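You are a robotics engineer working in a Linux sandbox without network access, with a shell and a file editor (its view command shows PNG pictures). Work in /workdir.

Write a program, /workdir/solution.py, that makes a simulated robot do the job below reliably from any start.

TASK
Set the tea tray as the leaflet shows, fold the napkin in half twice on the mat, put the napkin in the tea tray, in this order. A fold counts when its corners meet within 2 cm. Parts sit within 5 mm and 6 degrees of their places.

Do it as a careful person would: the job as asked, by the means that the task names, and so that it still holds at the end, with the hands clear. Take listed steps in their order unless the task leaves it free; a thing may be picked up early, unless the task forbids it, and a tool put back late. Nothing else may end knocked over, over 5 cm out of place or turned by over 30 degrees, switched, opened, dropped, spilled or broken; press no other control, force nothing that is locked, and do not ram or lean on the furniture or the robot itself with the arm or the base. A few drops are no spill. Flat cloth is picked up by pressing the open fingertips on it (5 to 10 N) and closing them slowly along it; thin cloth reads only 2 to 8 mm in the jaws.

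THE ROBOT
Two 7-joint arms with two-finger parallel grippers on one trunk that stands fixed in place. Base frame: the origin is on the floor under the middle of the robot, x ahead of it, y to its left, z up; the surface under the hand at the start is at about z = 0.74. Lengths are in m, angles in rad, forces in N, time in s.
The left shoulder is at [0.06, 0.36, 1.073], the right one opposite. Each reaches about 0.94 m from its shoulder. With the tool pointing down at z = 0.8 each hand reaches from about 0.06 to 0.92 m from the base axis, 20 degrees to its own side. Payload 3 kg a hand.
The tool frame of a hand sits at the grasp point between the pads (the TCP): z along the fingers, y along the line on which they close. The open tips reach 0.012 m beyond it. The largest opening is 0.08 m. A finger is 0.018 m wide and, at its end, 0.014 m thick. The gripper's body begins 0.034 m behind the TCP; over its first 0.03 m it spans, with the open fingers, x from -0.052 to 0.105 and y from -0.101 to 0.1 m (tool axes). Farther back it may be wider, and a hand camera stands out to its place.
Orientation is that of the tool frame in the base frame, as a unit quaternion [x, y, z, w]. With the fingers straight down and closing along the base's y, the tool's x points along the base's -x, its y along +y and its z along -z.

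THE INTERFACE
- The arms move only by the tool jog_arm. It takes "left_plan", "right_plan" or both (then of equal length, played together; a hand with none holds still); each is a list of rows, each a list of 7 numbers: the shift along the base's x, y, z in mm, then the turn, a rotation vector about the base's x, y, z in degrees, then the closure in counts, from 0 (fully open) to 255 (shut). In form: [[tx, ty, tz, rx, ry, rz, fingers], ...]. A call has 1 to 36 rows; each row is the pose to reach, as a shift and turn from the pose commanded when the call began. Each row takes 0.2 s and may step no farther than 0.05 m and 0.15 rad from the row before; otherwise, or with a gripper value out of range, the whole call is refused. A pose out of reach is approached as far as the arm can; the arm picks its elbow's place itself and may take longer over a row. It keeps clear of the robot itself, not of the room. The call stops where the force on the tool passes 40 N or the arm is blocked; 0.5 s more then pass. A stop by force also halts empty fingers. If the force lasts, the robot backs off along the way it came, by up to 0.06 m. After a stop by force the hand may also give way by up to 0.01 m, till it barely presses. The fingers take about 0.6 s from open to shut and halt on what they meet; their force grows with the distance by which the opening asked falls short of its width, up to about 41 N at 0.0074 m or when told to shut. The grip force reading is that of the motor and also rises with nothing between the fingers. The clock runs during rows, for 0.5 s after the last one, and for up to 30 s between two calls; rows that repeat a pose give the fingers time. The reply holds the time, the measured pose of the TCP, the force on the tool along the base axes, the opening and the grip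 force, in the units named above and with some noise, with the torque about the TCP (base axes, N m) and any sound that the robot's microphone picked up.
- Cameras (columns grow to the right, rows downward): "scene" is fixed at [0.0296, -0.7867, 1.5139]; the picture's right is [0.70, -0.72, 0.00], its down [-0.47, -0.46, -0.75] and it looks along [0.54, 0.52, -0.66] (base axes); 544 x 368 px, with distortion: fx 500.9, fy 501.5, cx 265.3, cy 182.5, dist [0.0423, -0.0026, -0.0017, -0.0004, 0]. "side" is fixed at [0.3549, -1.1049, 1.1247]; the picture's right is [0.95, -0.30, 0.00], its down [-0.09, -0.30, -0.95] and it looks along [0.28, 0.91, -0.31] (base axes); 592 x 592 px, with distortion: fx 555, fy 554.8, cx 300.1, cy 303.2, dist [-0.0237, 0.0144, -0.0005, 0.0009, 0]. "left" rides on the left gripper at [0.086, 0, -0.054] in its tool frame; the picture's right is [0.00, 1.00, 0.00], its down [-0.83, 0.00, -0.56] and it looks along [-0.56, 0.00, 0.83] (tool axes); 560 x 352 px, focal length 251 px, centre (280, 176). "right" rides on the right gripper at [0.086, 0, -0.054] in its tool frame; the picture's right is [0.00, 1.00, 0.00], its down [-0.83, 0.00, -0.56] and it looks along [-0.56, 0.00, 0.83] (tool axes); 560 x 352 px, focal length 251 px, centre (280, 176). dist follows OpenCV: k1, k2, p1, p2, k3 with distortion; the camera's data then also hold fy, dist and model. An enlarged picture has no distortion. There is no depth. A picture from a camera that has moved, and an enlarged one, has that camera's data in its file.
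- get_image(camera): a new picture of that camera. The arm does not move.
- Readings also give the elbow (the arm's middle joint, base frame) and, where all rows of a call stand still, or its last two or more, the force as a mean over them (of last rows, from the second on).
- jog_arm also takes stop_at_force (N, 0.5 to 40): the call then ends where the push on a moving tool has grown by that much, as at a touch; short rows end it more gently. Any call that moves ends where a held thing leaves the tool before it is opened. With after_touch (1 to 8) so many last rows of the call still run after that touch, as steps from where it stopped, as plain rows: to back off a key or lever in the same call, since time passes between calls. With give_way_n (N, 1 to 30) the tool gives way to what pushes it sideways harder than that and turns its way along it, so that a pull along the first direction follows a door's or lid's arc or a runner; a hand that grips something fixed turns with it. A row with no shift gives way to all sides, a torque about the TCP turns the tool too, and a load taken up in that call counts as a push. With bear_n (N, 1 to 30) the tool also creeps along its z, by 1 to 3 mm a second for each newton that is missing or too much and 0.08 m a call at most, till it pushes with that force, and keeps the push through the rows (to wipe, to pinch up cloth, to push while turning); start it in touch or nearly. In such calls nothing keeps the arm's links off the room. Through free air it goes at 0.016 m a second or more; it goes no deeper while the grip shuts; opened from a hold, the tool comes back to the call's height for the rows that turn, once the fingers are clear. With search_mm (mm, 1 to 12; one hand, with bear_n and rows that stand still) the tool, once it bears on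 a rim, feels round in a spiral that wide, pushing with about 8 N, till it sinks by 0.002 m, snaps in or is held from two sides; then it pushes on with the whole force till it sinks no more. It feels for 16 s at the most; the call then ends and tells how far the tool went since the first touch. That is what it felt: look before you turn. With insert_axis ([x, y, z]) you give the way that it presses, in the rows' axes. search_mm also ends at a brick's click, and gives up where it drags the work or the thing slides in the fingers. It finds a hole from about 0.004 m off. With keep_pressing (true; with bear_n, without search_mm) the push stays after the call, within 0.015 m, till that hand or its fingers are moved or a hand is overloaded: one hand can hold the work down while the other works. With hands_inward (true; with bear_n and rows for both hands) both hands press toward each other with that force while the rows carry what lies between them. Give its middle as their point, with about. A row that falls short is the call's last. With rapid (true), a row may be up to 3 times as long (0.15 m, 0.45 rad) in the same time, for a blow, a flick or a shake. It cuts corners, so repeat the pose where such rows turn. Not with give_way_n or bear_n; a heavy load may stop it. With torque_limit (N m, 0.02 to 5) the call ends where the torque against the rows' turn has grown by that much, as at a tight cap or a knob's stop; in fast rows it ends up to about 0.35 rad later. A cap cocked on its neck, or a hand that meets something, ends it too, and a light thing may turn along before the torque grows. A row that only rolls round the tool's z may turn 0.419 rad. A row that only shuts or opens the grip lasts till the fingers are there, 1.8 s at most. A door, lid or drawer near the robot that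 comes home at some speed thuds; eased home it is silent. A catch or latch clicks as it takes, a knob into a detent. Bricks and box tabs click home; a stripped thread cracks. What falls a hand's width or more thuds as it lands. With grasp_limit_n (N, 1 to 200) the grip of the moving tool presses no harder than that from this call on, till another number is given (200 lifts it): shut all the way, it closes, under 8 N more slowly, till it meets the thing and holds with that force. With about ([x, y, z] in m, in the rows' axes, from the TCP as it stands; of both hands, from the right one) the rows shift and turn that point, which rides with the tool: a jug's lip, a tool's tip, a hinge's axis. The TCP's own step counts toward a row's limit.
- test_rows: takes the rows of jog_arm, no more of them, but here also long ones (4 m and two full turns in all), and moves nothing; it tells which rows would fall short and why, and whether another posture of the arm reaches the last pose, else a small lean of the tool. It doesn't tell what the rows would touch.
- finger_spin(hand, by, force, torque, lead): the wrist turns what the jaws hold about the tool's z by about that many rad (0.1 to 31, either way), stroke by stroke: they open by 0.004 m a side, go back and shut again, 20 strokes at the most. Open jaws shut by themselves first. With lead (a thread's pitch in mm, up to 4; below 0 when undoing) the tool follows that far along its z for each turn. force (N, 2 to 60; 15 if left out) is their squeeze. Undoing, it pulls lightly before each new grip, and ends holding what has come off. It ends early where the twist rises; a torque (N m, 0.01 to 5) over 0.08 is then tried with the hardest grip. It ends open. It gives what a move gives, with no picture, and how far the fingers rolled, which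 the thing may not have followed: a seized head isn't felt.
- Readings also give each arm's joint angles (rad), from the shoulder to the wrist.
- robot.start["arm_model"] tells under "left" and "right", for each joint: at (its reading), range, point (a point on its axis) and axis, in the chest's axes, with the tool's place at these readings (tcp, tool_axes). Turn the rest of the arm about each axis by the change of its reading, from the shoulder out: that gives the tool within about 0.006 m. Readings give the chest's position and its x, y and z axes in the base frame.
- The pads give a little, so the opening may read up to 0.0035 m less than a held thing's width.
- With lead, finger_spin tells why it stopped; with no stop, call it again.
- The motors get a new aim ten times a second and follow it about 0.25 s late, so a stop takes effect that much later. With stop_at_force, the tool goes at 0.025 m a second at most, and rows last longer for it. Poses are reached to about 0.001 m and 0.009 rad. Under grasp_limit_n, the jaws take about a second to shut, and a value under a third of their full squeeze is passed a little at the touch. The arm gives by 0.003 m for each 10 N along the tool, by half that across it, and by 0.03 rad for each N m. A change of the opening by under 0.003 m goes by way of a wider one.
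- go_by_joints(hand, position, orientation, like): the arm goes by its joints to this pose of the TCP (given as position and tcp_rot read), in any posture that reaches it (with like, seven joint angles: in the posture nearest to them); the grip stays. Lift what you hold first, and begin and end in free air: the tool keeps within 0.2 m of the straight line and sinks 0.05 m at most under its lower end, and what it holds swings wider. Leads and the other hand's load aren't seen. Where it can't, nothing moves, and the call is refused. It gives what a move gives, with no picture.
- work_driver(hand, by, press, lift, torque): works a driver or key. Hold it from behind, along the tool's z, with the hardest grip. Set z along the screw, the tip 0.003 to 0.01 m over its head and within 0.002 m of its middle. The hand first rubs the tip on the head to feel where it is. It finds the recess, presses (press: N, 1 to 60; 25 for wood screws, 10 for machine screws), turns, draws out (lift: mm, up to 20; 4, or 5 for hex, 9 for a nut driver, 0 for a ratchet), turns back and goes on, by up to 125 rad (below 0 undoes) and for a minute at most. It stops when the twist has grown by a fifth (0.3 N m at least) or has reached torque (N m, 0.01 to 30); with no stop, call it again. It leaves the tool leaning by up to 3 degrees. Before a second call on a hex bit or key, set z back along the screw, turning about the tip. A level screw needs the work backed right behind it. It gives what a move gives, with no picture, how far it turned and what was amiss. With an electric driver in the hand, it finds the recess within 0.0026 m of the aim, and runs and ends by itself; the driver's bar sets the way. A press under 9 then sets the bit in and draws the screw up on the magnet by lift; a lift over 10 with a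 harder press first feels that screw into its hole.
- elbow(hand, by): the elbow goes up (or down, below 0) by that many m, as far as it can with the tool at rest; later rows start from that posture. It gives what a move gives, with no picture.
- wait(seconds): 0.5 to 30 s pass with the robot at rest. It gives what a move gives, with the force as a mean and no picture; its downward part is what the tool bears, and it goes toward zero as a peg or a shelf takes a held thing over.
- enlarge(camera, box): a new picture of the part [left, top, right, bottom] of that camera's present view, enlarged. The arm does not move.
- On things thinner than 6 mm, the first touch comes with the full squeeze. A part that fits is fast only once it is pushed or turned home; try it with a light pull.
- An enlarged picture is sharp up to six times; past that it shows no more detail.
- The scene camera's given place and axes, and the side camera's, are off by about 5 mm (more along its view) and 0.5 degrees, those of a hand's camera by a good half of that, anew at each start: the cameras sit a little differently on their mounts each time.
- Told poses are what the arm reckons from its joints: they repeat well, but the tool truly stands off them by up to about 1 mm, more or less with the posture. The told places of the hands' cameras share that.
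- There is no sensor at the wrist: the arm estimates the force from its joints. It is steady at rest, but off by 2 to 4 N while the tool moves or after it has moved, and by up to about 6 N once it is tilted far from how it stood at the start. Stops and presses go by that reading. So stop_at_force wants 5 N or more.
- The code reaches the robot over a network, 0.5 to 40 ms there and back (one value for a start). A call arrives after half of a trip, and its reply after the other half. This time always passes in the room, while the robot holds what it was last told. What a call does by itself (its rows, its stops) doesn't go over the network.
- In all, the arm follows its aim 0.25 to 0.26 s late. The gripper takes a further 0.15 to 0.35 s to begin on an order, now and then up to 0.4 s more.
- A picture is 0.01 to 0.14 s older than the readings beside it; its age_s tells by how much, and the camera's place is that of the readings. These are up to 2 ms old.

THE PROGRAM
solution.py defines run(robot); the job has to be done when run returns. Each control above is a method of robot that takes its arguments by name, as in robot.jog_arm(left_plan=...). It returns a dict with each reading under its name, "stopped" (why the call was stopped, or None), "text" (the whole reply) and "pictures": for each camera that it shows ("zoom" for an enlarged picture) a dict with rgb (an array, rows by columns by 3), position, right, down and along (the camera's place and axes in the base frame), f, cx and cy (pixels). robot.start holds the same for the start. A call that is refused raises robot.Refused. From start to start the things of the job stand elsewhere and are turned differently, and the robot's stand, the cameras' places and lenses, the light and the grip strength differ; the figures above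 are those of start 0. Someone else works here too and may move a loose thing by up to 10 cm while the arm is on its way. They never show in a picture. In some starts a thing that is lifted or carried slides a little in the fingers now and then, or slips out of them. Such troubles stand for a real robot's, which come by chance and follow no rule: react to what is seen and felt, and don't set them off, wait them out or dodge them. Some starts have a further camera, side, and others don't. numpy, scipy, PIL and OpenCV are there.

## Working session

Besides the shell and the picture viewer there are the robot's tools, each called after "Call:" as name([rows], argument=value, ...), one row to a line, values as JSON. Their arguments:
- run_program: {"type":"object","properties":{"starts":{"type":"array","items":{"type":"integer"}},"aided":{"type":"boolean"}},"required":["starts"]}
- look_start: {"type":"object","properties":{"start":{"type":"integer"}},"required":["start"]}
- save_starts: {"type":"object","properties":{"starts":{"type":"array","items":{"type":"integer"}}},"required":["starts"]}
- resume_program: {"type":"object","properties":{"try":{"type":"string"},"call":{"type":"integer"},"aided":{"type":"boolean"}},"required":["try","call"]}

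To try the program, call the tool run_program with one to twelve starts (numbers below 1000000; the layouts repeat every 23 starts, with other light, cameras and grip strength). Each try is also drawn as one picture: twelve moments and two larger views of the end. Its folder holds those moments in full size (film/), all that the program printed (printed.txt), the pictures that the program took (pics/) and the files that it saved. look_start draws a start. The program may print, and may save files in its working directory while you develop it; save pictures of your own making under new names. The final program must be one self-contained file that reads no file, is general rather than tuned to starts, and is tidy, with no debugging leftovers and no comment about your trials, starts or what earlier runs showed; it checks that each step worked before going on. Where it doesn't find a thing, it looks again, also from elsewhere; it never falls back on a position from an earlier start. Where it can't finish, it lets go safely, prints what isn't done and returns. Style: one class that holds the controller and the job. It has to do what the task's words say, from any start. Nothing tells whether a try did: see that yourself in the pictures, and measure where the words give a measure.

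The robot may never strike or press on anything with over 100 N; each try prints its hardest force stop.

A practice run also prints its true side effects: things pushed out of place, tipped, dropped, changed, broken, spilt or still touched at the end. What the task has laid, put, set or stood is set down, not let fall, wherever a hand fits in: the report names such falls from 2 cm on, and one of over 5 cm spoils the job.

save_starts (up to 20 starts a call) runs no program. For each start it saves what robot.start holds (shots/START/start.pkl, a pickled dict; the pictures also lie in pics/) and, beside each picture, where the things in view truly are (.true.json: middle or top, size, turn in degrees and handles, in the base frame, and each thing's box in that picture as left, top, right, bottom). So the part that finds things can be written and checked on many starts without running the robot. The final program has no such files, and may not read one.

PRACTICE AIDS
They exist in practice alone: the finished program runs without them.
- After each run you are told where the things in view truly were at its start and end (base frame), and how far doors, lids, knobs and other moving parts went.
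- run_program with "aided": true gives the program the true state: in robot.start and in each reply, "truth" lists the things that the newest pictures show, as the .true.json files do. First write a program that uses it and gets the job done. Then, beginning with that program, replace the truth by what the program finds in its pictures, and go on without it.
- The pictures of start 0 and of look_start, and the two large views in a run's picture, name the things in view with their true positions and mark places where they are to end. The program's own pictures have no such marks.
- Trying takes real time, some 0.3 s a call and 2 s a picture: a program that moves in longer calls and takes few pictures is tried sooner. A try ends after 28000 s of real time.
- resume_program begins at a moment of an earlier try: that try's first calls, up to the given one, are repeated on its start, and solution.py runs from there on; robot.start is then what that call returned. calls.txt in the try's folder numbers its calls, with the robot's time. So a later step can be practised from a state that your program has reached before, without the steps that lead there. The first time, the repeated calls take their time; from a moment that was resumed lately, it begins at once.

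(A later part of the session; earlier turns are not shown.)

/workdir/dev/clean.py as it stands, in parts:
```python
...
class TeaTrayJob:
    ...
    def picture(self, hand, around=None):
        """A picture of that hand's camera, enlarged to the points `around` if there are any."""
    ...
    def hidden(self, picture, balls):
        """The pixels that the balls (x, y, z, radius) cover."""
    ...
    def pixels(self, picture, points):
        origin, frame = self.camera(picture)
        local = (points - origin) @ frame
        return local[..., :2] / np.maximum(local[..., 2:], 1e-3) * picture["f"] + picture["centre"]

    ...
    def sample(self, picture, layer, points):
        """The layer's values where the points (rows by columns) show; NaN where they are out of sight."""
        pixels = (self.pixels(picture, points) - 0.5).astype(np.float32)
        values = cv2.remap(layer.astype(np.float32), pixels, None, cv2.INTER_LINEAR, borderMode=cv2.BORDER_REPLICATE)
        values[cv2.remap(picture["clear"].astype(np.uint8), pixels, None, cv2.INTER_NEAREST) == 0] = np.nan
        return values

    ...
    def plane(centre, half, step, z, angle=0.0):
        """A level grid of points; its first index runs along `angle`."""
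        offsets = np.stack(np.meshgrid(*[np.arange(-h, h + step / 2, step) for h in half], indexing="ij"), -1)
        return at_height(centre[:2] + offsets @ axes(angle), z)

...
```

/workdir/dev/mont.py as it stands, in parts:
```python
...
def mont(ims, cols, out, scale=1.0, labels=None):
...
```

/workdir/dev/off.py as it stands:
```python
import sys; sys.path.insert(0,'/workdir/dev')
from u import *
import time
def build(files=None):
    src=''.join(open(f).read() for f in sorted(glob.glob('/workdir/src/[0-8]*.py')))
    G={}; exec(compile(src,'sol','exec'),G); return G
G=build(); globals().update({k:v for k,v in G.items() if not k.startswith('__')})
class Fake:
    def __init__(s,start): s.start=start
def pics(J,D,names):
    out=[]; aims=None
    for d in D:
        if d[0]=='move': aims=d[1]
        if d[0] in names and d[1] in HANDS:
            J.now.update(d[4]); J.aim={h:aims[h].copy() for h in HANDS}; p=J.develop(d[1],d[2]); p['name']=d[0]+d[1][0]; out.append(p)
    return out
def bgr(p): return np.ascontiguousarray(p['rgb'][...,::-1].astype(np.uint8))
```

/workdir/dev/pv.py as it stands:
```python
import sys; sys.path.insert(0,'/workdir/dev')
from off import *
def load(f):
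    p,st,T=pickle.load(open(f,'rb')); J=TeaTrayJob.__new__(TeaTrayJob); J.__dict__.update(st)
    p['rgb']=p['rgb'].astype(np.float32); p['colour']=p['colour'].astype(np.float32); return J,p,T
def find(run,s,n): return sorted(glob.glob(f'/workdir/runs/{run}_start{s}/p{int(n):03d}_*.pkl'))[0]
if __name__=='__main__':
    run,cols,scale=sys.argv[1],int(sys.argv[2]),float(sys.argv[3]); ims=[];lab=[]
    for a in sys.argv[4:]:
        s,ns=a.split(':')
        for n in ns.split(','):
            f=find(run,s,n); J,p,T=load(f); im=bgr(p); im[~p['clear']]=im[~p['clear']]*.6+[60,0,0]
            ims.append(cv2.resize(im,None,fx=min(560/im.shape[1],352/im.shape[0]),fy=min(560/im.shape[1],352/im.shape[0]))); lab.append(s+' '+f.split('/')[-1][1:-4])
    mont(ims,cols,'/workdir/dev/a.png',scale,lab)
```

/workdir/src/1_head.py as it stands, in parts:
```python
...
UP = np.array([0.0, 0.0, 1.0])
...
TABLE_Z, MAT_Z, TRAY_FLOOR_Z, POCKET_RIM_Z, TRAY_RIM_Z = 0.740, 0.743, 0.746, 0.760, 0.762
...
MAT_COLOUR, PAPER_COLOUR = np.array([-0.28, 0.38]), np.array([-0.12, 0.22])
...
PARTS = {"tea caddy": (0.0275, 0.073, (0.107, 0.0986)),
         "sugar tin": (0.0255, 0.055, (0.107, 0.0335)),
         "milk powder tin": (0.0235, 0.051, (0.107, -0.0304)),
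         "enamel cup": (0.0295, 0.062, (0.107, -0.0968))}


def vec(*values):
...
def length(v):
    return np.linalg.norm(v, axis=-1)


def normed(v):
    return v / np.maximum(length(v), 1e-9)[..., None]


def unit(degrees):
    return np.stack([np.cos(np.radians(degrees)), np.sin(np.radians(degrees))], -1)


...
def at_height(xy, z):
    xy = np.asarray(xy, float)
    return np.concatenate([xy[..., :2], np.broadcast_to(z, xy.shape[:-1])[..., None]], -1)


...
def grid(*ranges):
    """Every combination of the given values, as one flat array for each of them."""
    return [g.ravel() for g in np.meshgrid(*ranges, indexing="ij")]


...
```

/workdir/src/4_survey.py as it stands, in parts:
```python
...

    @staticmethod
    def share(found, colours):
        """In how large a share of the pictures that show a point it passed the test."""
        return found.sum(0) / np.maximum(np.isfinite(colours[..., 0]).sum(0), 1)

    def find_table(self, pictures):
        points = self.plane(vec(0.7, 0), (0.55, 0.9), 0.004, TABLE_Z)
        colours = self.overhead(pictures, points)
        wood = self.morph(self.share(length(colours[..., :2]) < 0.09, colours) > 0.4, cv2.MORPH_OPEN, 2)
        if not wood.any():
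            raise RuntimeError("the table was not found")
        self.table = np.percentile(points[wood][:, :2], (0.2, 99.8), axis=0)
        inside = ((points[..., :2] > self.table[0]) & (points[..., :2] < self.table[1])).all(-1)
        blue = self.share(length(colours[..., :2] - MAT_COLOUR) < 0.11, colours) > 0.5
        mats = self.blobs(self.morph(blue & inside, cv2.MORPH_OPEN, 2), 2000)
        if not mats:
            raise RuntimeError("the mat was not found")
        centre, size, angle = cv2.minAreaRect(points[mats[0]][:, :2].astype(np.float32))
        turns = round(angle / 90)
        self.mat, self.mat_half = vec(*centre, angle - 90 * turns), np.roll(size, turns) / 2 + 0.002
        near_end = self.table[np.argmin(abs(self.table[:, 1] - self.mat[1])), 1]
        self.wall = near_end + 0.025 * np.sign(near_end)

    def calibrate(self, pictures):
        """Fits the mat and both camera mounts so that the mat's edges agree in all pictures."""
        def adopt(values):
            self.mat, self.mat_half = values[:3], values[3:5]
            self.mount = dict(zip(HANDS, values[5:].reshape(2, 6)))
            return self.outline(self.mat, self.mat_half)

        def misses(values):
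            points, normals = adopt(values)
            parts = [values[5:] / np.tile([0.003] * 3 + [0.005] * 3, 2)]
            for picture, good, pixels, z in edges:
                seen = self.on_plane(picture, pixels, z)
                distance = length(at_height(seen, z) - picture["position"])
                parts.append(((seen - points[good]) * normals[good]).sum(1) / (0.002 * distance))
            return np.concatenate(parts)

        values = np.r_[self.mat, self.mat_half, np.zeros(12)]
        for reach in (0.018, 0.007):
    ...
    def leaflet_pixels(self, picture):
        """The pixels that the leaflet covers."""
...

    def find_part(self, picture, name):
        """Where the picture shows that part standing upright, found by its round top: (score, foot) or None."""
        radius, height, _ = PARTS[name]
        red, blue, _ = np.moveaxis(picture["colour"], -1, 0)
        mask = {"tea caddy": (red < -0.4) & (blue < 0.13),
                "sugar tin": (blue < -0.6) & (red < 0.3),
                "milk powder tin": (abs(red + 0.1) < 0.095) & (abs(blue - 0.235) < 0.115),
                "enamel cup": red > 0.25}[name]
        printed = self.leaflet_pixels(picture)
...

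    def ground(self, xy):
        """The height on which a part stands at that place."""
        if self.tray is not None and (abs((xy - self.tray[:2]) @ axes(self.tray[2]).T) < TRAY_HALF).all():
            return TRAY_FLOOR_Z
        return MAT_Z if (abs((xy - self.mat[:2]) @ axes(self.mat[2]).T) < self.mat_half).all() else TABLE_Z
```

Call:
resume_program(try="043_start17", call=51, aided=true)

```text
start 17: the program crashed; ended at 252 s after 155 calls; force stops 1, the hardest at 50 N; side effects: tray sugar is still touched; picture: runs/047_start17/film.png
truly, at the start (base frame, m): tea tray middle [0.704, 0.314, 0.751], turned -9.0 degrees; tea caddy middle [0.462, -0.37, 0.776], turned 135.0 degrees; sugar tin middle [0.743, -0.543, 0.767], turned -50.0 degrees; milk powder tin middle [0.592, -0.551, 0.765], turned -152.0 degrees; enamel cup middle [0.798, -0.448, 0.771], turned -68.0 degrees; napkin middle [0.73, -0.151, 0.761], its own corners [[0.795, -0.237, 0.749], [0.752, -0.134, 0.744], [0.699, -0.1, 0.801], [0.698, -0.251, 0.744]], 28% lying open; mat top [0.73, -0.145, 0.743], turned 90.0 degrees; tea tray top [0.666, 0.32, 0.746], turned -9.0 degrees; tea tray leaflet middle [0.395, -0.072, 0.873], turned 83.0 degrees
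truly, at the end (base frame, m): tea tray middle [0.704, 0.316, 0.751], turned -9.0 degrees; tea caddy middle [0.828, 0.397, 0.782], turned 137.0 degrees; sugar tin middle [0.741, -0.562, 0.768], turned -62.0 degrees; milk powder tin middle [0.592, -0.551, 0.765], turned -152.0 degrees; enamel cup middle [0.798, -0.448, 0.771], turned -68.0 degrees; napkin middle [0.73, -0.151, 0.761], its own corners [[0.795, -0.237, 0.749], [0.752, -0.134, 0.744], [0.699, -0.1, 0.801], [0.698, -0.251, 0.744]], 28% lying open; mat top [0.73, -0.145, 0.743], turned 90.0 degrees; tea tray top [0.667, 0.322, 0.746], turned -9.0 degrees
30 50.3/0/0 49.8/31/-0 50.2/29/-1 49.8/28/1 50.5/29/-1 49.2/29/-1 50.3/29/0 50.5/29/-1 49.6/29/-0 49.4/30/-0 49.8/28/-0 50.3/29/-1 49.2/30/-0 49.8/28/-0 50.0/29/-0 49.2/32/-0
14 56.2/0/0 53.6/0/-1 53.6/1/1 57.4/1/-2 56.8/0/1 55.9/0/-2 53.6/0/-2 61.2/0/2 54.0/0/-0 54.7/0/-1 56.6/0/0 53.8/0/-0 54.0/0/1 52.4/0/-0 56.4/0/-4 57.2/0/0
Traceback (most recent call last):
  File "solution.py", line 954, in run
    J.play({h:np.array([shifted(g,opening=0)]*4)},grasp_limit_n=F); w=J.width(h); f=J.now[h+'_finger_force']
    ~~~~~~^^^^^^^^^^^^^^^^^^^^^^^^^^^^^^^^^^^^^^^^^^^^^^^^^^^^^^^^
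  File "solution.py", line 158, in play
    stopped = self.call("jog_arm", **plans, **options)["stopped"]
              ~~~~~~~~~^^^^^^^^^^^^^^^^^^^^^^^^^^^^^^^
  File "solution.py", line 918, in _call2
    r=_call(s,control,**k); s._calls=getattr(s,'_calls',0)+1
  File "solution.py", line 113, in call
    reply = getattr(self.robot, control)(**arguments)
Refused: row 1 steps farther than a row can; nothing moved
```

```bash
cd /workdir; python3 - <<'E'
import re
s=open('src/4_survey.py').read()
a=s.index('    def find_part('); b=s.index('    def ground(')
new='''    @staticmethod
    def part_pixels(picture, name):
        """The pixels that have the part's colour, and those that may be it with a sheen on it."""
        red, blue, _ = np.moveaxis(picture["colour"], -1, 0)
        own = {"tea caddy": (red < -0.4) & (blue < 0.13),
               "sugar tin": (blue < -0.6) & (red < 0.3),
               "milk powder tin": (abs(red + 0.12) < 0.1) & (abs(blue - 0.245) < 0.115),
               "enamel cup": red > 0.25}[name]
        offsets, towards = picture["colour"][..., :2] - PAPER_COLOUR, PART_COLOURS[name] - PAPER_COLOUR
        shares = np.clip(offsets @ towards / (towards @ towards + 1e-6), 0, 1)
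        return own, own | (length(offsets - shares[..., None] * towards) < 0.12)

    def find_part(self, picture, name):
        """Where the picture shows that part standing upright, found by its round top: (score, foot) or None."""
        radius, height, _ = PARTS[name]
        own, shiny = self.part_pixels(picture, name)
        printed = self.leaflet_pixels(picture)
        if name in self.parts:
            printed &= ~self.hidden(picture, np.array([[*(self.parts[name] + UP * height), radius + 0.01]]))
        points = self.plane(self.table.mean(0), (self.table[1] - self.table[0]) / 2, 0.0025, MAT_Z + height)
        disc = cv2.getStructuringElement(cv2.MORPH_ELLIPSE, (2 * int(radius / 0.0025) - 3,) * 2)

        def filled(mask, drop):
            found = self.sample(picture, mask & ~printed, points - UP * drop)
            seen, inside = (cv2.filter2D(np.float32(layer), -1, disc / disc.sum()) for layer in (found >= 0, found > 0.5))
            return inside / np.maximum(seen, 0.75)

        coloured = np.maximum(filled(own, 0), filled(own, 0.6 * height))
        likely = (filled(shiny, 0) > 0.86) & (coloured > (0.86 if name == "milk powder tin" else 0.3))
        if not likely.any():
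            return None
        scale = picture["f"] / (picture["position"][2] - MAT_Z - height)
        logs = cv2.GaussianBlur(np.log(picture["rgb"] + 4), (0, 0), max(0.6, 0.0006 * scale))
        ring, gap = unit(np.arange(0, 360, 7.5)), max(0.001, 1 / scale)

        def scores(circles, z):
            outer, inner, around = (at_height(circles[:, None, :2] + (circles[:, None, 2:] + by) * ring, z)
                                    for by in (gap, -gap, 0.006))
            steps = np.tanh(abs(self.sample(picture, logs, outer) - self.sample(picture, logs, inner)).max(-1) / 0.25)
            behind = normed(circles[:, :2] - picture["position"][:2]) @ ring.T > 0.1
            spill = np.nan_to_num(self.sample(picture, own, around)) * behind
            return np.nansum(steps - 0.7 * spill, 1) / np.maximum(np.isfinite(steps).sum(1), 36)

        some = slice(None, None, 1 + likely.sum() // 20000)
        circles = at_height(points[likely][some], radius - 0.0007)
        start = circles[np.argmax(scores(circles, MAT_Z + height) + 0.3 * coloured[likely][some])]
        floor, best = self.ground(start[:2]), start
        for reach in (0.006, 0.0012):
            shifts = np.linspace(-reach, reach, 13)
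            circles = best + np.stack(grid(shifts, shifts, np.linspace(-0.001, 0.001, 5)), -1)
            found = scores(circles, floor + height)
            best = circles[np.argmax(found)]
        return (found.max(), at_height(best, floor)) if found.max() > 0.4 else None

'''
open('src/4_survey.py','w').write(s[:a]+new+s[b:])
s=open('src/1_head.py').read()
s=s.replace('''(0.107, -0.0968))}
''','''(0.107, -0.0968))}
PART_COLOURS = dict(zip(PARTS, np.array([[-0.9, -0.1], [0.08, -1.4], [-0.12, 0.22], [1.1, 0.05]])))
''')
open('src/1_head.py','w').write(s)
E
cat > dev/t4.py <<'E'
from pv import *
from multiprocessing import Pool
N=list(PARTS)
def one(f):
    J,p,T=load(f); out=[]
    if J.table is None or J.leaflet is None:
        J2,_,_=load(sorted(glob.glob(f.rsplit('/',1)[0]+'/p009*'))[0]); J2.parts={}; J2.load=J.load; J=J2
    for n in N:
        t=T.get(n)
        if n in J.load.values() or not t: continue
        r,h,_=PARTS[n]; c=np.array(t['centre'][:2]); z0,z1=t['foot_top_z']
        if z0>.75 or t['tilt']>3: continue
        vis=np.isfinite(J.sample(p,p['clear'],at_height(c+r*unit(np.arange(0,360,15))[None],z1))).mean()
        g=J.find_part(p,n)
        out.append((f[14:].replace('start','').split('.')[0][:13],n,vis,None if g is None else (g[0],length(g[1][:2]-c),length(p['position']-at_height(c,z1)))))
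    return out
if __name__=='__main__':
    fs=sorted(glob.glob(f'/workdir/runs/{sys.argv[1]}_start*/p*.pkl')); 
    fs=[f for f in fs if 'search' not in f or int(f.split('/p')[-1][:3])<45]
    R=sum(Pool(2).map(one,fs),[]); pickle.dump(R,open('/tmp/R.pkl','wb'))
    for n in N:
        r=[x for x in R if x[1]==n]; v=[x for x in r if x[2]>.99]
        good=[x for x in v if x[3] and x[3][1]<.008]
        print(n,'visible',len(v),'good',len(good),'median err',np.median([x[3][1] for x in good]).round(4),'score pct',np.percentile([x[3][0] for x in good],(2,10,50)).round(2))
        print('  missed',[x[0] for x in v if not x[3]])
        print('  wrong',[(x[0],round(float(x[2]),1),round(float(x[3][0]),2),round(float(x[3][1]),3)) for x in r if x[3] and x[3][1]>=.008])
E
cd dev; time python3 t4.py 043
```

```text
tea caddy visible 144 good 136 median err 0.0017 score pct [0.55 0.73 0.87]
  missed ['043_2/p005_su', '043_20/p012_s', '043_3/p006_su']
  wrong [('043_11/p002_s', 0.6, 0.59, 0.009), ('043_11/p030_s', 0.5, 0.77, 0.019), ('043_14/p002_s', 0.6, 0.61, 0.009), ('043_14/p004_s', 0.0, 0.59, 0.111), ('043_17/p015_s', 1.0, 0.89, 0.053), ('043_17/p022_s', 1.0, 0.88, 0.051), ('043_18/p009_s', 0.6, 0.82, 0.017), ('043_20/p008_s', 0.2, 0.48, 0.049), ('043_21/p005_s', 1.0, 0.41, 0.013), ('043_3/p016_se', 0.4, 0.58, 0.02), ('043_4/p004_su', 1.0, 0.9, 0.008), ('043_4/p005_su', 1.0, 0.45, 0.012), ('043_4/p007_su', 0.0, 0.66, 0.127), ('043_7/p007_su', 0.4, 0.5, 0.109), ('043_7/p008_su', 0.4, 0.56, 0.033), ('043_7/p010_se', 0.2, 0.52, 0.054), ('043_7/p011_se', 0.3, 0.52, 0.052), ('043_9/p004_su', 0.5, 0.57, 0.043)]
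sugar tin visible 127 good 98 median err 0.0021 score pct [0.55 0.82 0.89]
  missed ['043_11/p032_s', '043_11/p036_s', '043_11/p040_s', '043_11/p044_s', '043_20/p036_s', '043_3/p032_se', '043_3/p040_se', '043_3/p044_se', '043_4/p033_se', '043_4/p038_se', '043_4/p043_se', '043_9/p027_se', '043_9/p031_se', '043_9/p035_se', '043_9/p039_se', '043_9/p043_se']
  wrong [('043_14/p024_s', 0.5, 0.84, 0.022), ('043_17/p002_s', 0.5, 0.74, 0.019), ('043_17/p004_s', 1.0, 0.94, 0.009), ('043_17/p005_s', 1.0, 0.64, 0.014), ('043_17/p008_s', 0.4, 0.65, 0.031), ('043_17/p016_s', 0.0, 0.77, 0.048), ('043_17/p018_s', 1.0, 0.94, 0.008), ('043_20/p025_s', 1.0, 0.8, 0.039), ('043_20/p037_s', 1.0, 0.78, 0.037), ('043_20/p041_s', 1.0, 0.78, 0.039), ('043_21/p005_s', 1.0, 0.61, 0.019), ('043_21/p013_s', 0.4, 0.83, 0.031), ('043_3/p001_su', 0.5, 0.75, 0.009), ('043_3/p007_su', 0.4, 0.59, 0.044), ('043_3/p009_se', 0.5, 0.63, 0.016), ('043_4/p002_su', 1.0, 0.9, 0.012), ('043_4/p004_su', 1.0, 0.89, 0.01), ('043_4/p005_su', 1.0, 0.57, 0.017), ('043_4/p008_su', 1.0, 0.89, 0.01), ('043_4/p017_se', 0.6, 0.9, 0.012), ('043_4/p019_se', 1.0, 0.91, 0.01), ('043_7/p001_su', 0.0, 0.66, 0.079), ('043_8/p024_se', 0.2, 0.48, 0.041), ('043_8/p032_se', 0.3, 0.51, 0.039), ('043_8/p036_se', 0.5, 0.59, 0.024), ('043_8/p040_se', 0.4, 0.62, 0.024), ('043_8/p043_se', 1.0, 0.85, 0.04), ('043_8/p044_se', 0.3, 0.61, 0.037)]
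milk powder tin visible 128 good 125 median err 0.0019 score pct [0.54 0.66 0.89]
  missed []
  wrong [('043_11/p005_s', 0.0, 0.45, 0.93), ('043_11/p021_s', 0.0, 0.4, 0.695), ('043_14/p005_s', 0.0, 0.64, 1.133), ('043_14/p008_s', 0.0, 0.41, 0.638), ('043_14/p025_s', 0.0, 0.47, 1.042), ('043_17/p001_s', 0.0, 0.56, 0.703), ('043_17/p003_s', 0.0, 0.49, 0.432), ('043_17/p006_s', 0.0, 0.62, 1.052), ('043_17/p007_s', 0.0, 0.41, 0.525), ('043_17/p008_s', 0.6, 0.66, 0.011), ('043_17/p015_s', 0.0, 0.58, 0.7), ('043_17/p017_s', 0.0, 0.55, 0.434), ('043_17/p022_s', 0.0, 0.58, 0.506), ('043_17/p024_s', 0.0, 0.5, 0.439), ('043_18/p006_s', 0.0, 0.45, 1.18), ('043_2/p007_su', 0.0, 0.56, 0.898), ('043_2/p008_su', 0.0, 0.52, 0.625), ('043_20/p011_s', 0.0, 0.41, 0.712), ('043_21/p006_s', 0.0, 0.49, 1.123), ('043_21/p007_s', 0.0, 0.43, 0.915), ('043_21/p008_s', 0.0, 0.64, 0.592), ('043_3/p005_su', 0.0, 0.49, 0.979), ('043_4/p002_su', 1.0, 0.79, 0.013), ('043_4/p003_su', 0.0, 0.41, 0.486), ('043_4/p004_su', 1.0, 0.79, 0.01), ('043_4/p015_se', 0.8, 0.48, 0.008), ('043_4/p017_se', 0.7, 0.75, 0.014), ('043_4/p019_se', 1.0, 0.79, 0.01), ('043_7/p026_se', 0.0, 0.45, 0.485), ('043_8/p006_su', 0.0, 0.41, 0.989), ('043_9/p005_su', 0.0, 0.41, 0.455), ('043_9/p008_su', 0.0, 0.48, 0.642)]
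enamel cup visible 134 good 129 median err 0.0022 score pct [0.77 0.92 0.99]
  missed []
  wrong [('043_11/p002_s', 0.0, 0.72, 0.344), ('043_11/p004_s', 0.0, 0.7, 0.422), ('043_11/p005_s', 0.0, 0.77, 0.376), ('043_11/p008_s', 0.0, 0.63, 0.393), ('043_11/p016_s', 0.0, 0.71, 0.345), ('043_11/p018_s', 0.0, 0.67, 0.362), ('043_11/p024_s', 0.0, 0.46, 0.546), ('043_11/p031_s', 0.0, 0.82, 0.391), ('043_11/p033_s', 0.0, 0.81, 0.389), ('043_11/p034_s', 0.0, 0.67, 0.404), ('043_11/p035_s', 0.0, 0.81, 0.39), ('043_11/p037_s', 0.0, 0.81, 0.39), ('043_11/p038_s', 0.0, 0.68, 0.394), ('043_11/p039_s', 0.0, 0.82, 0.389), ('043_11/p041_s', 0.0, 0.8, 0.39), ('043_11/p042_s', 0.0, 0.67, 0.404), ('043_11/p043_s', 0.0, 0.82, 0.389), ('043_14/p002_s', 0.0, 0.72, 0.325), ('043_14/p004_s', 0.0, 0.76, 0.327), ('043_14/p005_s', 0.0, 0.71, 0.315), ('043_14/p007_s', 0.5, 0.72, 0.317), ('043_14/p008_s', 0.4, 0.73, 0.346), ('043_14/p010_s', 0.0, 0.63, 0.336), ('043_14/p011_s', 0.0, 0.45, 0.46), ('043_14/p016_s', 0.0, 0.64, 0.893), ('043_14/p021_s', 0.4, 0.58, 0.32), ('043_14/p022_s', 0.4, 0.58, 0.32), ('043_14/p024_s', 0.0, 0.68, 0.357), ('043_14/p025_s', 0.5, 0.74, 0.303), ('043_14/p026_s', 0.0, 0.79, 0.329), ('043_17/p001_s', 0.0, 0.66, 0.341), ('043_17/p003_s', 0.0, 0.76, 0.328), ('043_17/p006_s', 0.0, 0.74, 0.264), ('043_17/p007_s', 0.0, 0.75, 0.343), ('043_17/p010_s', 0.0, 0.69, 0.436), ('043_17/p011_s', 0.0, 0.52, 0.695), ('043_17/p012_s', 0.0, 0.47, 0.76), ('043_17/p013_s', 0.0, 0.47, 0.066), ('043_17/p015_s', 0.0, 0.66, 0.339), ('043_17/p017_s', 0.0, 0.75, 0.329), ('043_17/p021_s', 0.0, 0.53, 0.429), ('043_17/p022_s', 0.0, 0.66, 0.338), ('043_17/p024_s', 0.0, 0.76, 0.329), ('043_18/p003_s', 0.0, 0.7, 0.434), ('043_18/p006_s', 0.0, 0.69, 0.377), ('043_18/p007_s', 0.0, 0.7, 0.327), ('043_18/p012_s',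 0.0, 0.66, 0.34), ('043_18/p013_s', 0.0, 0.58, 0.417), ('043_18/p021_s', 0.0, 0.6, 0.413), ('043_2/p001_su', 0.0, 0.7, 0.477), ('043_2/p003_su', 0.0, 0.73, 0.392), ('043_2/p006_su', 0.0, 0.72, 0.359), ('043_2/p007_su', 0.0, 0.68, 0.4), ('043_2/p015_se', 0.0, 0.65, 0.397), ('043_2/p017_se', 0.0, 0.7, 0.4), ('043_2/p020_se', 0.0, 0.69, 0.52), ('043_20/p001_s', 0.0, 0.72, 0.553), ('043_20/p002_s', 0.0, 0.72, 0.54), ('043_20/p003_s', 0.0, 0.75, 0.543), ('043_20/p006_s', 0.0, 0.73, 0.444), ('043_20/p007_s', 0.0, 0.67, 0.535), ('043_20/p008_s', 0.0, 0.62, 0.499), ('043_20/p010_s', 0.0, 0.41, 0.685), ('043_20/p011_s', 0.0, 0.64, 0.599), ('043_20/p012_s', 0.0, 0.71, 0.672), ('043_20/p013_s', 0.0, 0.69, 0.541), ('043_20/p014_s', 0.0, 0.75, 0.543), ('043_20/p017_s', 0.0, 0.52, 0.621), ('043_20/p025_s', 0.0, 0.71, 0.555), ('043_20/p026_s', 0.0, 0.69, 0.542), ('043_20/p027_s', 0.0, 0.75, 0.541), ('043_20/p038_s', 0.0, 0.69, 0.418), ('043_20/p042_s', 0.0, 0.7, 0.417), ('043_21/p001_s', 0.0, 0.76, 0.274), ('043_21/p003_s', 0.0, 0.76, 0.271), ('043_21/p006_s', 0.0, 0.77, 0.234), ('043_21/p007_s', 0.0, 0.61, 0.312), ('043_21/p010_s', 0.0, 0.56, 0.363), ('043_21/p011_s', 0.0, 0.56, 0.367), ('043_21/p012_s', 0.0, 0.72, 0.273), ('043_21/p014_s', 0.0, 0.75, 0.272), ('043_3/p002_su', 0.0, 0.71, 0.426), ('043_3/p004_su', 0.0, 0.73, 0.394), ('043_3/p005_su', 0.0, 0.75, 0.34), ('043_3/p008_su', 0.0, 0.62, 0.418), ('043_3/p012_se', 0.0, 0.7, 0.426), ('043_3/p014_se', 0.0, 0.63, 0.393), ('043_3/p026_se', 0.0, 0.59, 0.442), ('043_3/p034_se', 0.0, 0.55, 0.219), ('043_3/p039_se', 0.0, 0.82, 0.416), ('043_3/p041_se', 0.0, 0.66, 0.336), ('043_3/p042_se', 0.0, 0.54, 0.309), ('043_3/p043_se', 0.0, 0.81, 0.415), ('043_4/p001_su', 0.0, 0.69, 0.343), ('043_4/p003_su', 0.0, 0.63, 0.411), ('043_4/p006_su',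 0.0, 0.7, 0.316), ('043_4/p007_su', 0.0, 0.59, 0.433), ('043_4/p011_se', 0.0, 0.62, 0.456), ('043_4/p016_se', 0.0, 0.66, 0.344), ('043_4/p018_se', 0.0, 0.63, 0.411), ('043_4/p021_se', 0.0, 0.57, 0.481), ('043_4/p026_se', 0.0, 0.47, 0.474), ('043_4/p034_se', 0.0, 0.64, 0.588), ('043_4/p035_se', 0.0, 0.74, 0.603), ('043_4/p037_se', 0.0, 0.76, 0.615), ('043_4/p039_se', 0.0, 0.64, 0.574), ('043_4/p040_se', 0.0, 0.73, 0.602), ('043_4/p042_se', 0.0, 0.77, 0.613), ('043_7/p001_su', 0.5, 0.66, 0.465), ('043_7/p003_su', 0.2, 0.68, 0.491), ('043_7/p006_su', 0.0, 0.76, 0.425), ('043_7/p007_su', 0.0, 0.68, 0.488), ('043_7/p008_su', 0.0, 0.73, 0.412), ('043_7/p010_se', 0.0, 0.69, 0.513), ('043_7/p011_se', 0.0, 0.6, 0.513), ('043_7/p012_se', 0.0, 0.69, 0.45), ('043_7/p014_se', 0.0, 0.71, 0.491), ('043_7/p016_se', 0.0, 0.54, 0.452), ('043_7/p017_se', 0.0, 0.7, 0.415), ('043_7/p018_se', 0.0, 0.7, 0.451), ('043_7/p020_se', 0.0, 0.72, 0.492), ('043_7/p022_se', 0.0, 0.55, 0.451), ('043_7/p023_se', 0.0, 0.68, 0.416), ('043_7/p024_se', 0.0, 0.78, 0.424), ('043_7/p026_se', 0.0, 0.73, 0.492), ('043_7/p028_se', 0.0, 0.54, 0.451), ('043_7/p029_se', 0.0, 0.68, 0.419), ('043_7/p030_se', 0.0, 0.66, 0.476), ('043_7/p032_se', 0.0, 0.7, 0.491), ('043_7/p034_se', 0.0, 0.51, 0.451), ('043_7/p035_se', 0.0, 0.7, 0.42), ('043_8/p001_su', 0.0, 0.78, 0.436), ('043_8/p003_su', 0.0, 0.77, 0.436), ('043_8/p006_su', 0.0, 0.76, 0.438), ('043_8/p007_su', 0.0, 0.64, 0.492), ('043_8/p010_se', 0.0, 0.58, 0.511), ('043_8/p014_se', 0.0, 0.53, 0.514), ('043_8/p018_se', 0.0, 0.54, 0.511), ('043_8/p019_se', 0.0, 0.56, 0.512), ('043_8/p034_se', 0.3, 0.8, 0.051), ('043_8/p038_se', 0.3, 0.82, 0.048), ('043_8/p042_se', 0.4, 0.82, 0.048), ('043_9/p002_su', 0.0, 0.74, 0.385), ('043_9/p004_su', 0.0, 0.7, 0.426), ('043_9/p005_su',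 0.0, 0.74, 0.321), ('043_9/p008_su', 0.0, 0.68, 0.383), ('043_9/p026_se', 0.0, 0.83, 0.516), ('043_9/p027_se', 1.0, 0.72, 0.451), ('043_9/p028_se', 0.0, 0.79, 0.52), ('043_9/p029_se', 0.0, 0.7, 0.404), ('043_9/p030_se', 0.0, 0.81, 0.516), ('043_9/p031_se', 1.0, 0.71, 0.445), ('043_9/p032_se', 0.0, 0.79, 0.518), ('043_9/p033_se', 0.0, 0.69, 0.405), ('043_9/p034_se', 0.0, 0.84, 0.515), ('043_9/p035_se', 1.0, 0.71, 0.373), ('043_9/p036_se', 0.0, 0.78, 0.519), ('043_9/p037_se', 0.0, 0.7, 0.404), ('043_9/p038_se', 0.0, 0.84, 0.515), ('043_9/p039_se', 1.0, 0.72, 0.373), ('043_9/p040_se', 0.0, 0.79, 0.519), ('043_9/p041_se', 0.0, 0.69, 0.404), ('043_9/p042_se', 0.0, 0.82, 0.517), ('043_9/p043_se', 1.0, 0.74, 0.445), ('043_9/p044_se', 0.0, 0.81, 0.519)]
real	1m10.829s
user	2m12.583s
sys	0m5.477s
```

```bash
cd /workdir/dev; cat > t5.py <<'E'
from pv import *
ims=[];lab=[]
for a in sys.argv[2:]:
    s,n,k=a.split(':'); f=find(sys.argv[1],s,n); J,p,T=load(f); name=list(PARTS)[int(k)]
    if J.leaflet is None:
        J2,_,_=load(find(sys.argv[1],s,9)); J2.parts={}; J=J2
    g=J.find_part(p,name); own,sh=J.part_pixels(p,name); im=bgr(p); r,h,_=PARTS[name]
    t=T[name]; c=at_height(t['centre'],t['foot_top_z'][1]) if g is None else g[1]+UP*h
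    q=J.pixels(p,c).astype(int); K=4
    im2=im.copy(); im2[sh]=(255,0,255); im2[own]=(255,255,0); im2[J.leaflet_pixels(p)]//=2
    row=[]
    for I in (im,im2):
        I=cv2.copyMakeBorder(I,50,50,50,50,0)[q[1]:q[1]+100,q[0]:q[0]+100]; I=cv2.resize(I,(270,270))
        if g: cv2.polylines(I,[((J.pixels(p,c+at_height(r*unit(np.arange(0,360,10)),0))-q+50)*2.7).astype(np.int32)],True,(0,0,255))
        row.append(I)
    ims.append(np.hstack(row)); lab.append(a)
mont(ims,3,'a.png',1,lab)
E
python3 t5.py 043 11:32:1 20:36:1 4:33:1 9:27:1 20:25:1 8:43:1 17:15:0 14:5:2 17:1:2 21:8:2 4:2:1 4:19:1
```

```text
(no output)
```

View /workdir/dev/a.png

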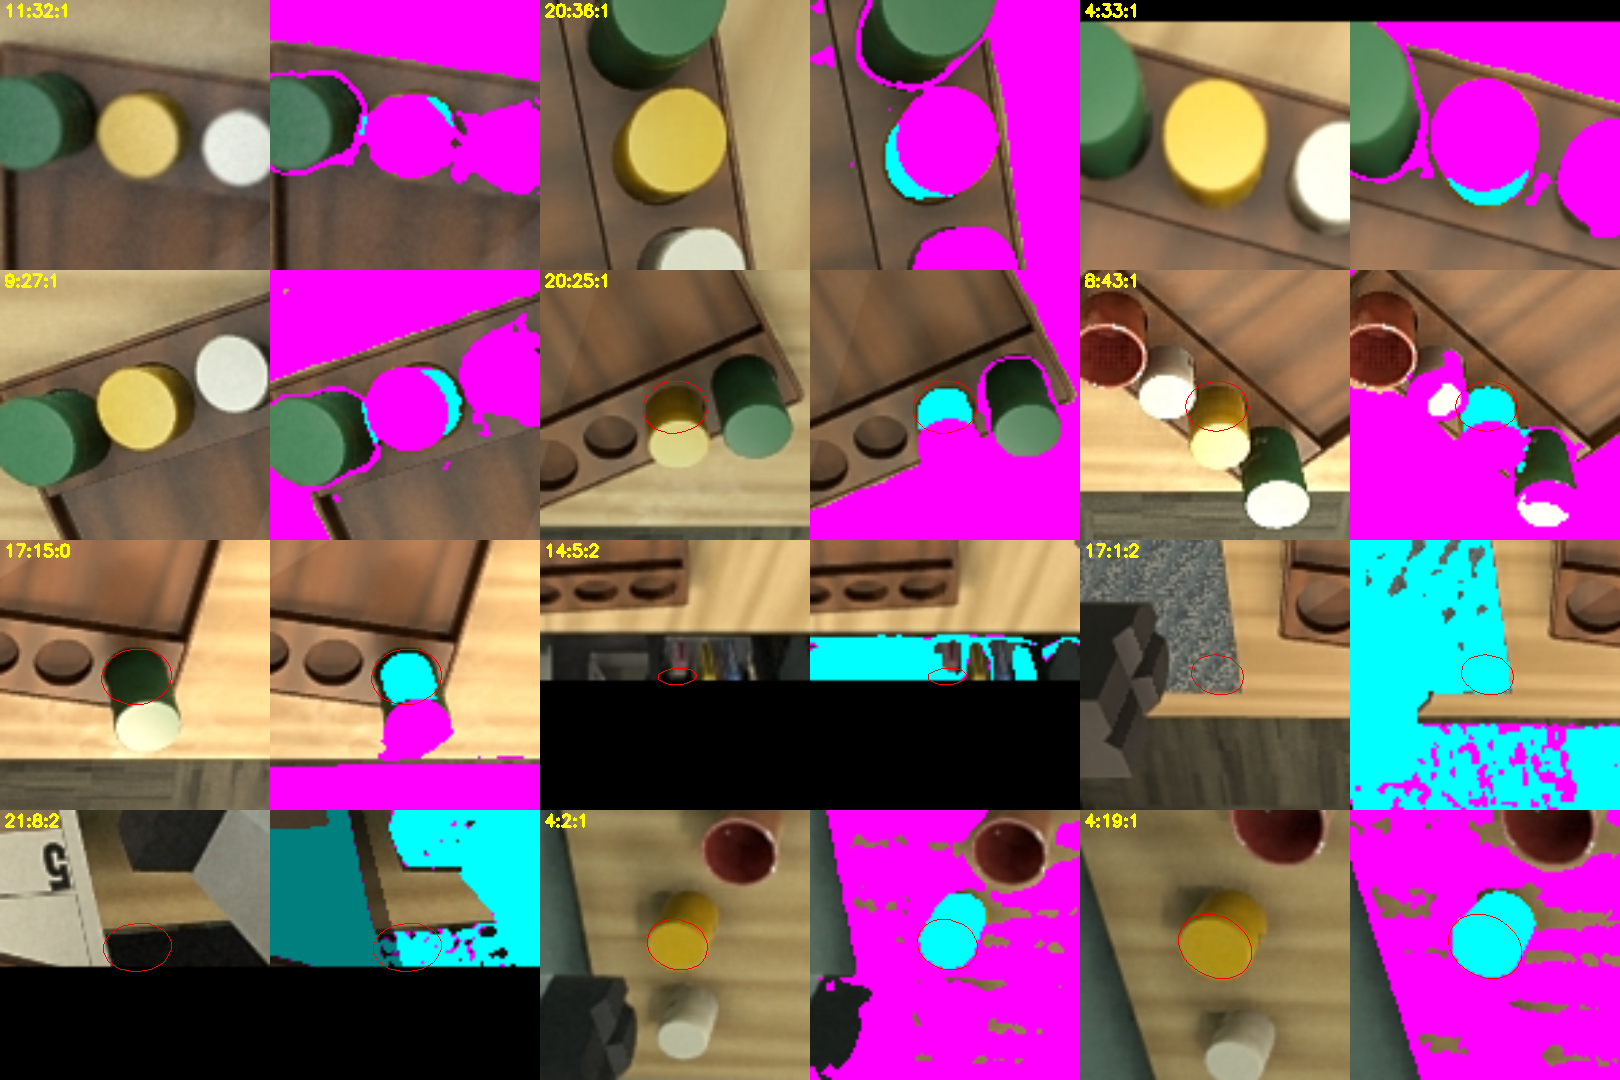

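```bash
cd /workdir; python3 - <<'E'
s=open('src/4_survey.py').read()
s=s.replace('(blue < -0.6) & (red < 0.3)','(blue < -0.21) & (red < 0.2)')
s=s.replace('''        likely = (filled(shiny, 0) > 0.86) & (coloured > (0.86 if name == "milk powder tin" else 0.3))
''','''        likely = (filled(shiny, 0) > 0.86) & (coloured > 0.3) if name in ("tea caddy", "sugar tin") else filled(own, 0) > 0.86
        if near is not None:
            likely &= length(points[..., :2] - near[:2]) < reach
''')
s=s.replace('def find_part(self, picture, name):','def find_part(self, picture, name, near=None, reach=0.14):')
s=s.replace('''            spill = np.nan_to_num(self.sample(picture, own, around)) * behind
            return np.nansum(steps - 0.7 * spill, 1) / np.maximum(np.isfinite(steps).sum(1), 36)
''','''            spill = np.nan_to_num(self.sample(picture, own, around)) * behind
            facing = np.clip((normed(picture["position"] - inner)[..., :2] * ring).sum(-1) / 0.3 - 0.3, 0, 1)
            bare = facing * np.nan_to_num(1 - self.sample(picture, own, inner - UP * 0.5 * height))
            return np.nansum(steps - 0.7 * spill - 0.9 * bare, 1) / np.maximum(np.isfinite(steps).sum(1), 40)
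''')
s=s.replace('''        start = circles[np.argmax(scores(circles, MAT_Z + height) + 0.3 * coloured[likely][some])]
        floor, best = self.ground(start[:2]), start
        for reach in (0.006, 0.0012):
            shifts = np.linspace(-reach, reach, 13)
''','''        best = circles[np.argmax(scores(circles, MAT_Z + height) + 0.15 * coloured[likely][some])]
        floor = self.ground(best[:2])
        for span in (0.006, 0.0012):
            shifts = np.linspace(-span, span, 13)
''')
open('src/4_survey.py','w').write(s)
s=open('dev/t4.py').read()
s=s[:s.index("        print('  missed'")]+'''        print('  missed',[x[0][4:] for x in v if not x[3]][:12])
        w=[x for x in r if x[3] and x[3][1]>=.015]; print('  wrong',len(w),[f"{x[0][4:-2]} v{x[2]:.1f} s{x[3][0]:.2f} e{x[3][1]:.3f}" for x in sorted(w,key=lambda x:-x[3][0])[:8]])
'''
open('dev/t4.py','w').write(s)
E
cd dev; time python3 t4.py 043
```

```text
tea caddy visible 144 good 136 median err 0.0019 score pct [0.53 0.73 0.83]
  missed ['2/p005_su', '20/p012_s', '21/p005_s', '3/p006_su', '8/p043_se']
  wrong 3 ['18/p009 v0.6 s0.82 e0.017', '11/p030 v0.5 s0.56 e0.022', '3/p016_ v0.4 s0.51 e0.020']
sugar tin visible 127 good 117 median err 0.0021 score pct [0.55 0.72 0.88]
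  missed ['21/p005_s']
  wrong 9 ['8/p035_ v1.0 s0.98 e0.086', '8/p039_ v1.0 s0.96 e0.086', '4/p034_ v1.0 s0.92 e0.057', '4/p039_ v1.0 s0.90 e0.057', '17/p002 v0.5 s0.64 e0.019', '17/p015 v0.0 s0.63 e0.951', '21/p013 v0.4 s0.53 e0.018', '17/p008 v0.4 s0.53 e0.024']
milk powder tin visible 128 good 120 median err 0.0021 score pct [0.5  0.59 0.76]
  missed ['17/p005_s', '2/p014_se', '21/p005_s', '4/p005_su']
  wrong 8 ['17/p015 v0.0 s0.51 e0.504', '17/p022 v0.0 s0.49 e0.507', '17/p017 v0.0 s0.49 e0.434', '14/p005 v0.0 s0.48 e1.130', '14/p025 v0.0 s0.47 e1.042', '17/p001 v0.0 s0.45 e0.351', '17/p024 v0.0 s0.44 e0.434', '17/p003 v0.0 s0.44 e0.432']
enamel cup visible 134 good 122 median err 0.0025 score pct [0.76 0.83 0.97]
  missed ['11/p032_s', '11/p036_s', '11/p040_s', '11/p044_s', '3/p040_se', '3/p044_se', '9/p027_se', '9/p031_se', '9/p035_se', '9/p039_se', '9/p043_se']
  wrong 4 ['8/p042_ v0.4 s0.62 e0.050', '8/p038_ v0.3 s0.52 e0.047', '17/p011 v0.0 s0.52 e0.695', '8/p034_ v0.3 s0.48 e0.043']
real	1m15.181s
user	2m22.349s
sys	0m4.890s
```

```bash
cd /workdir/dev; python3 t5.py 043 8:35:1 4:34:1 17:15:1 11:32:3 3:40:3 9:27:3
```

```text
(no output)
```

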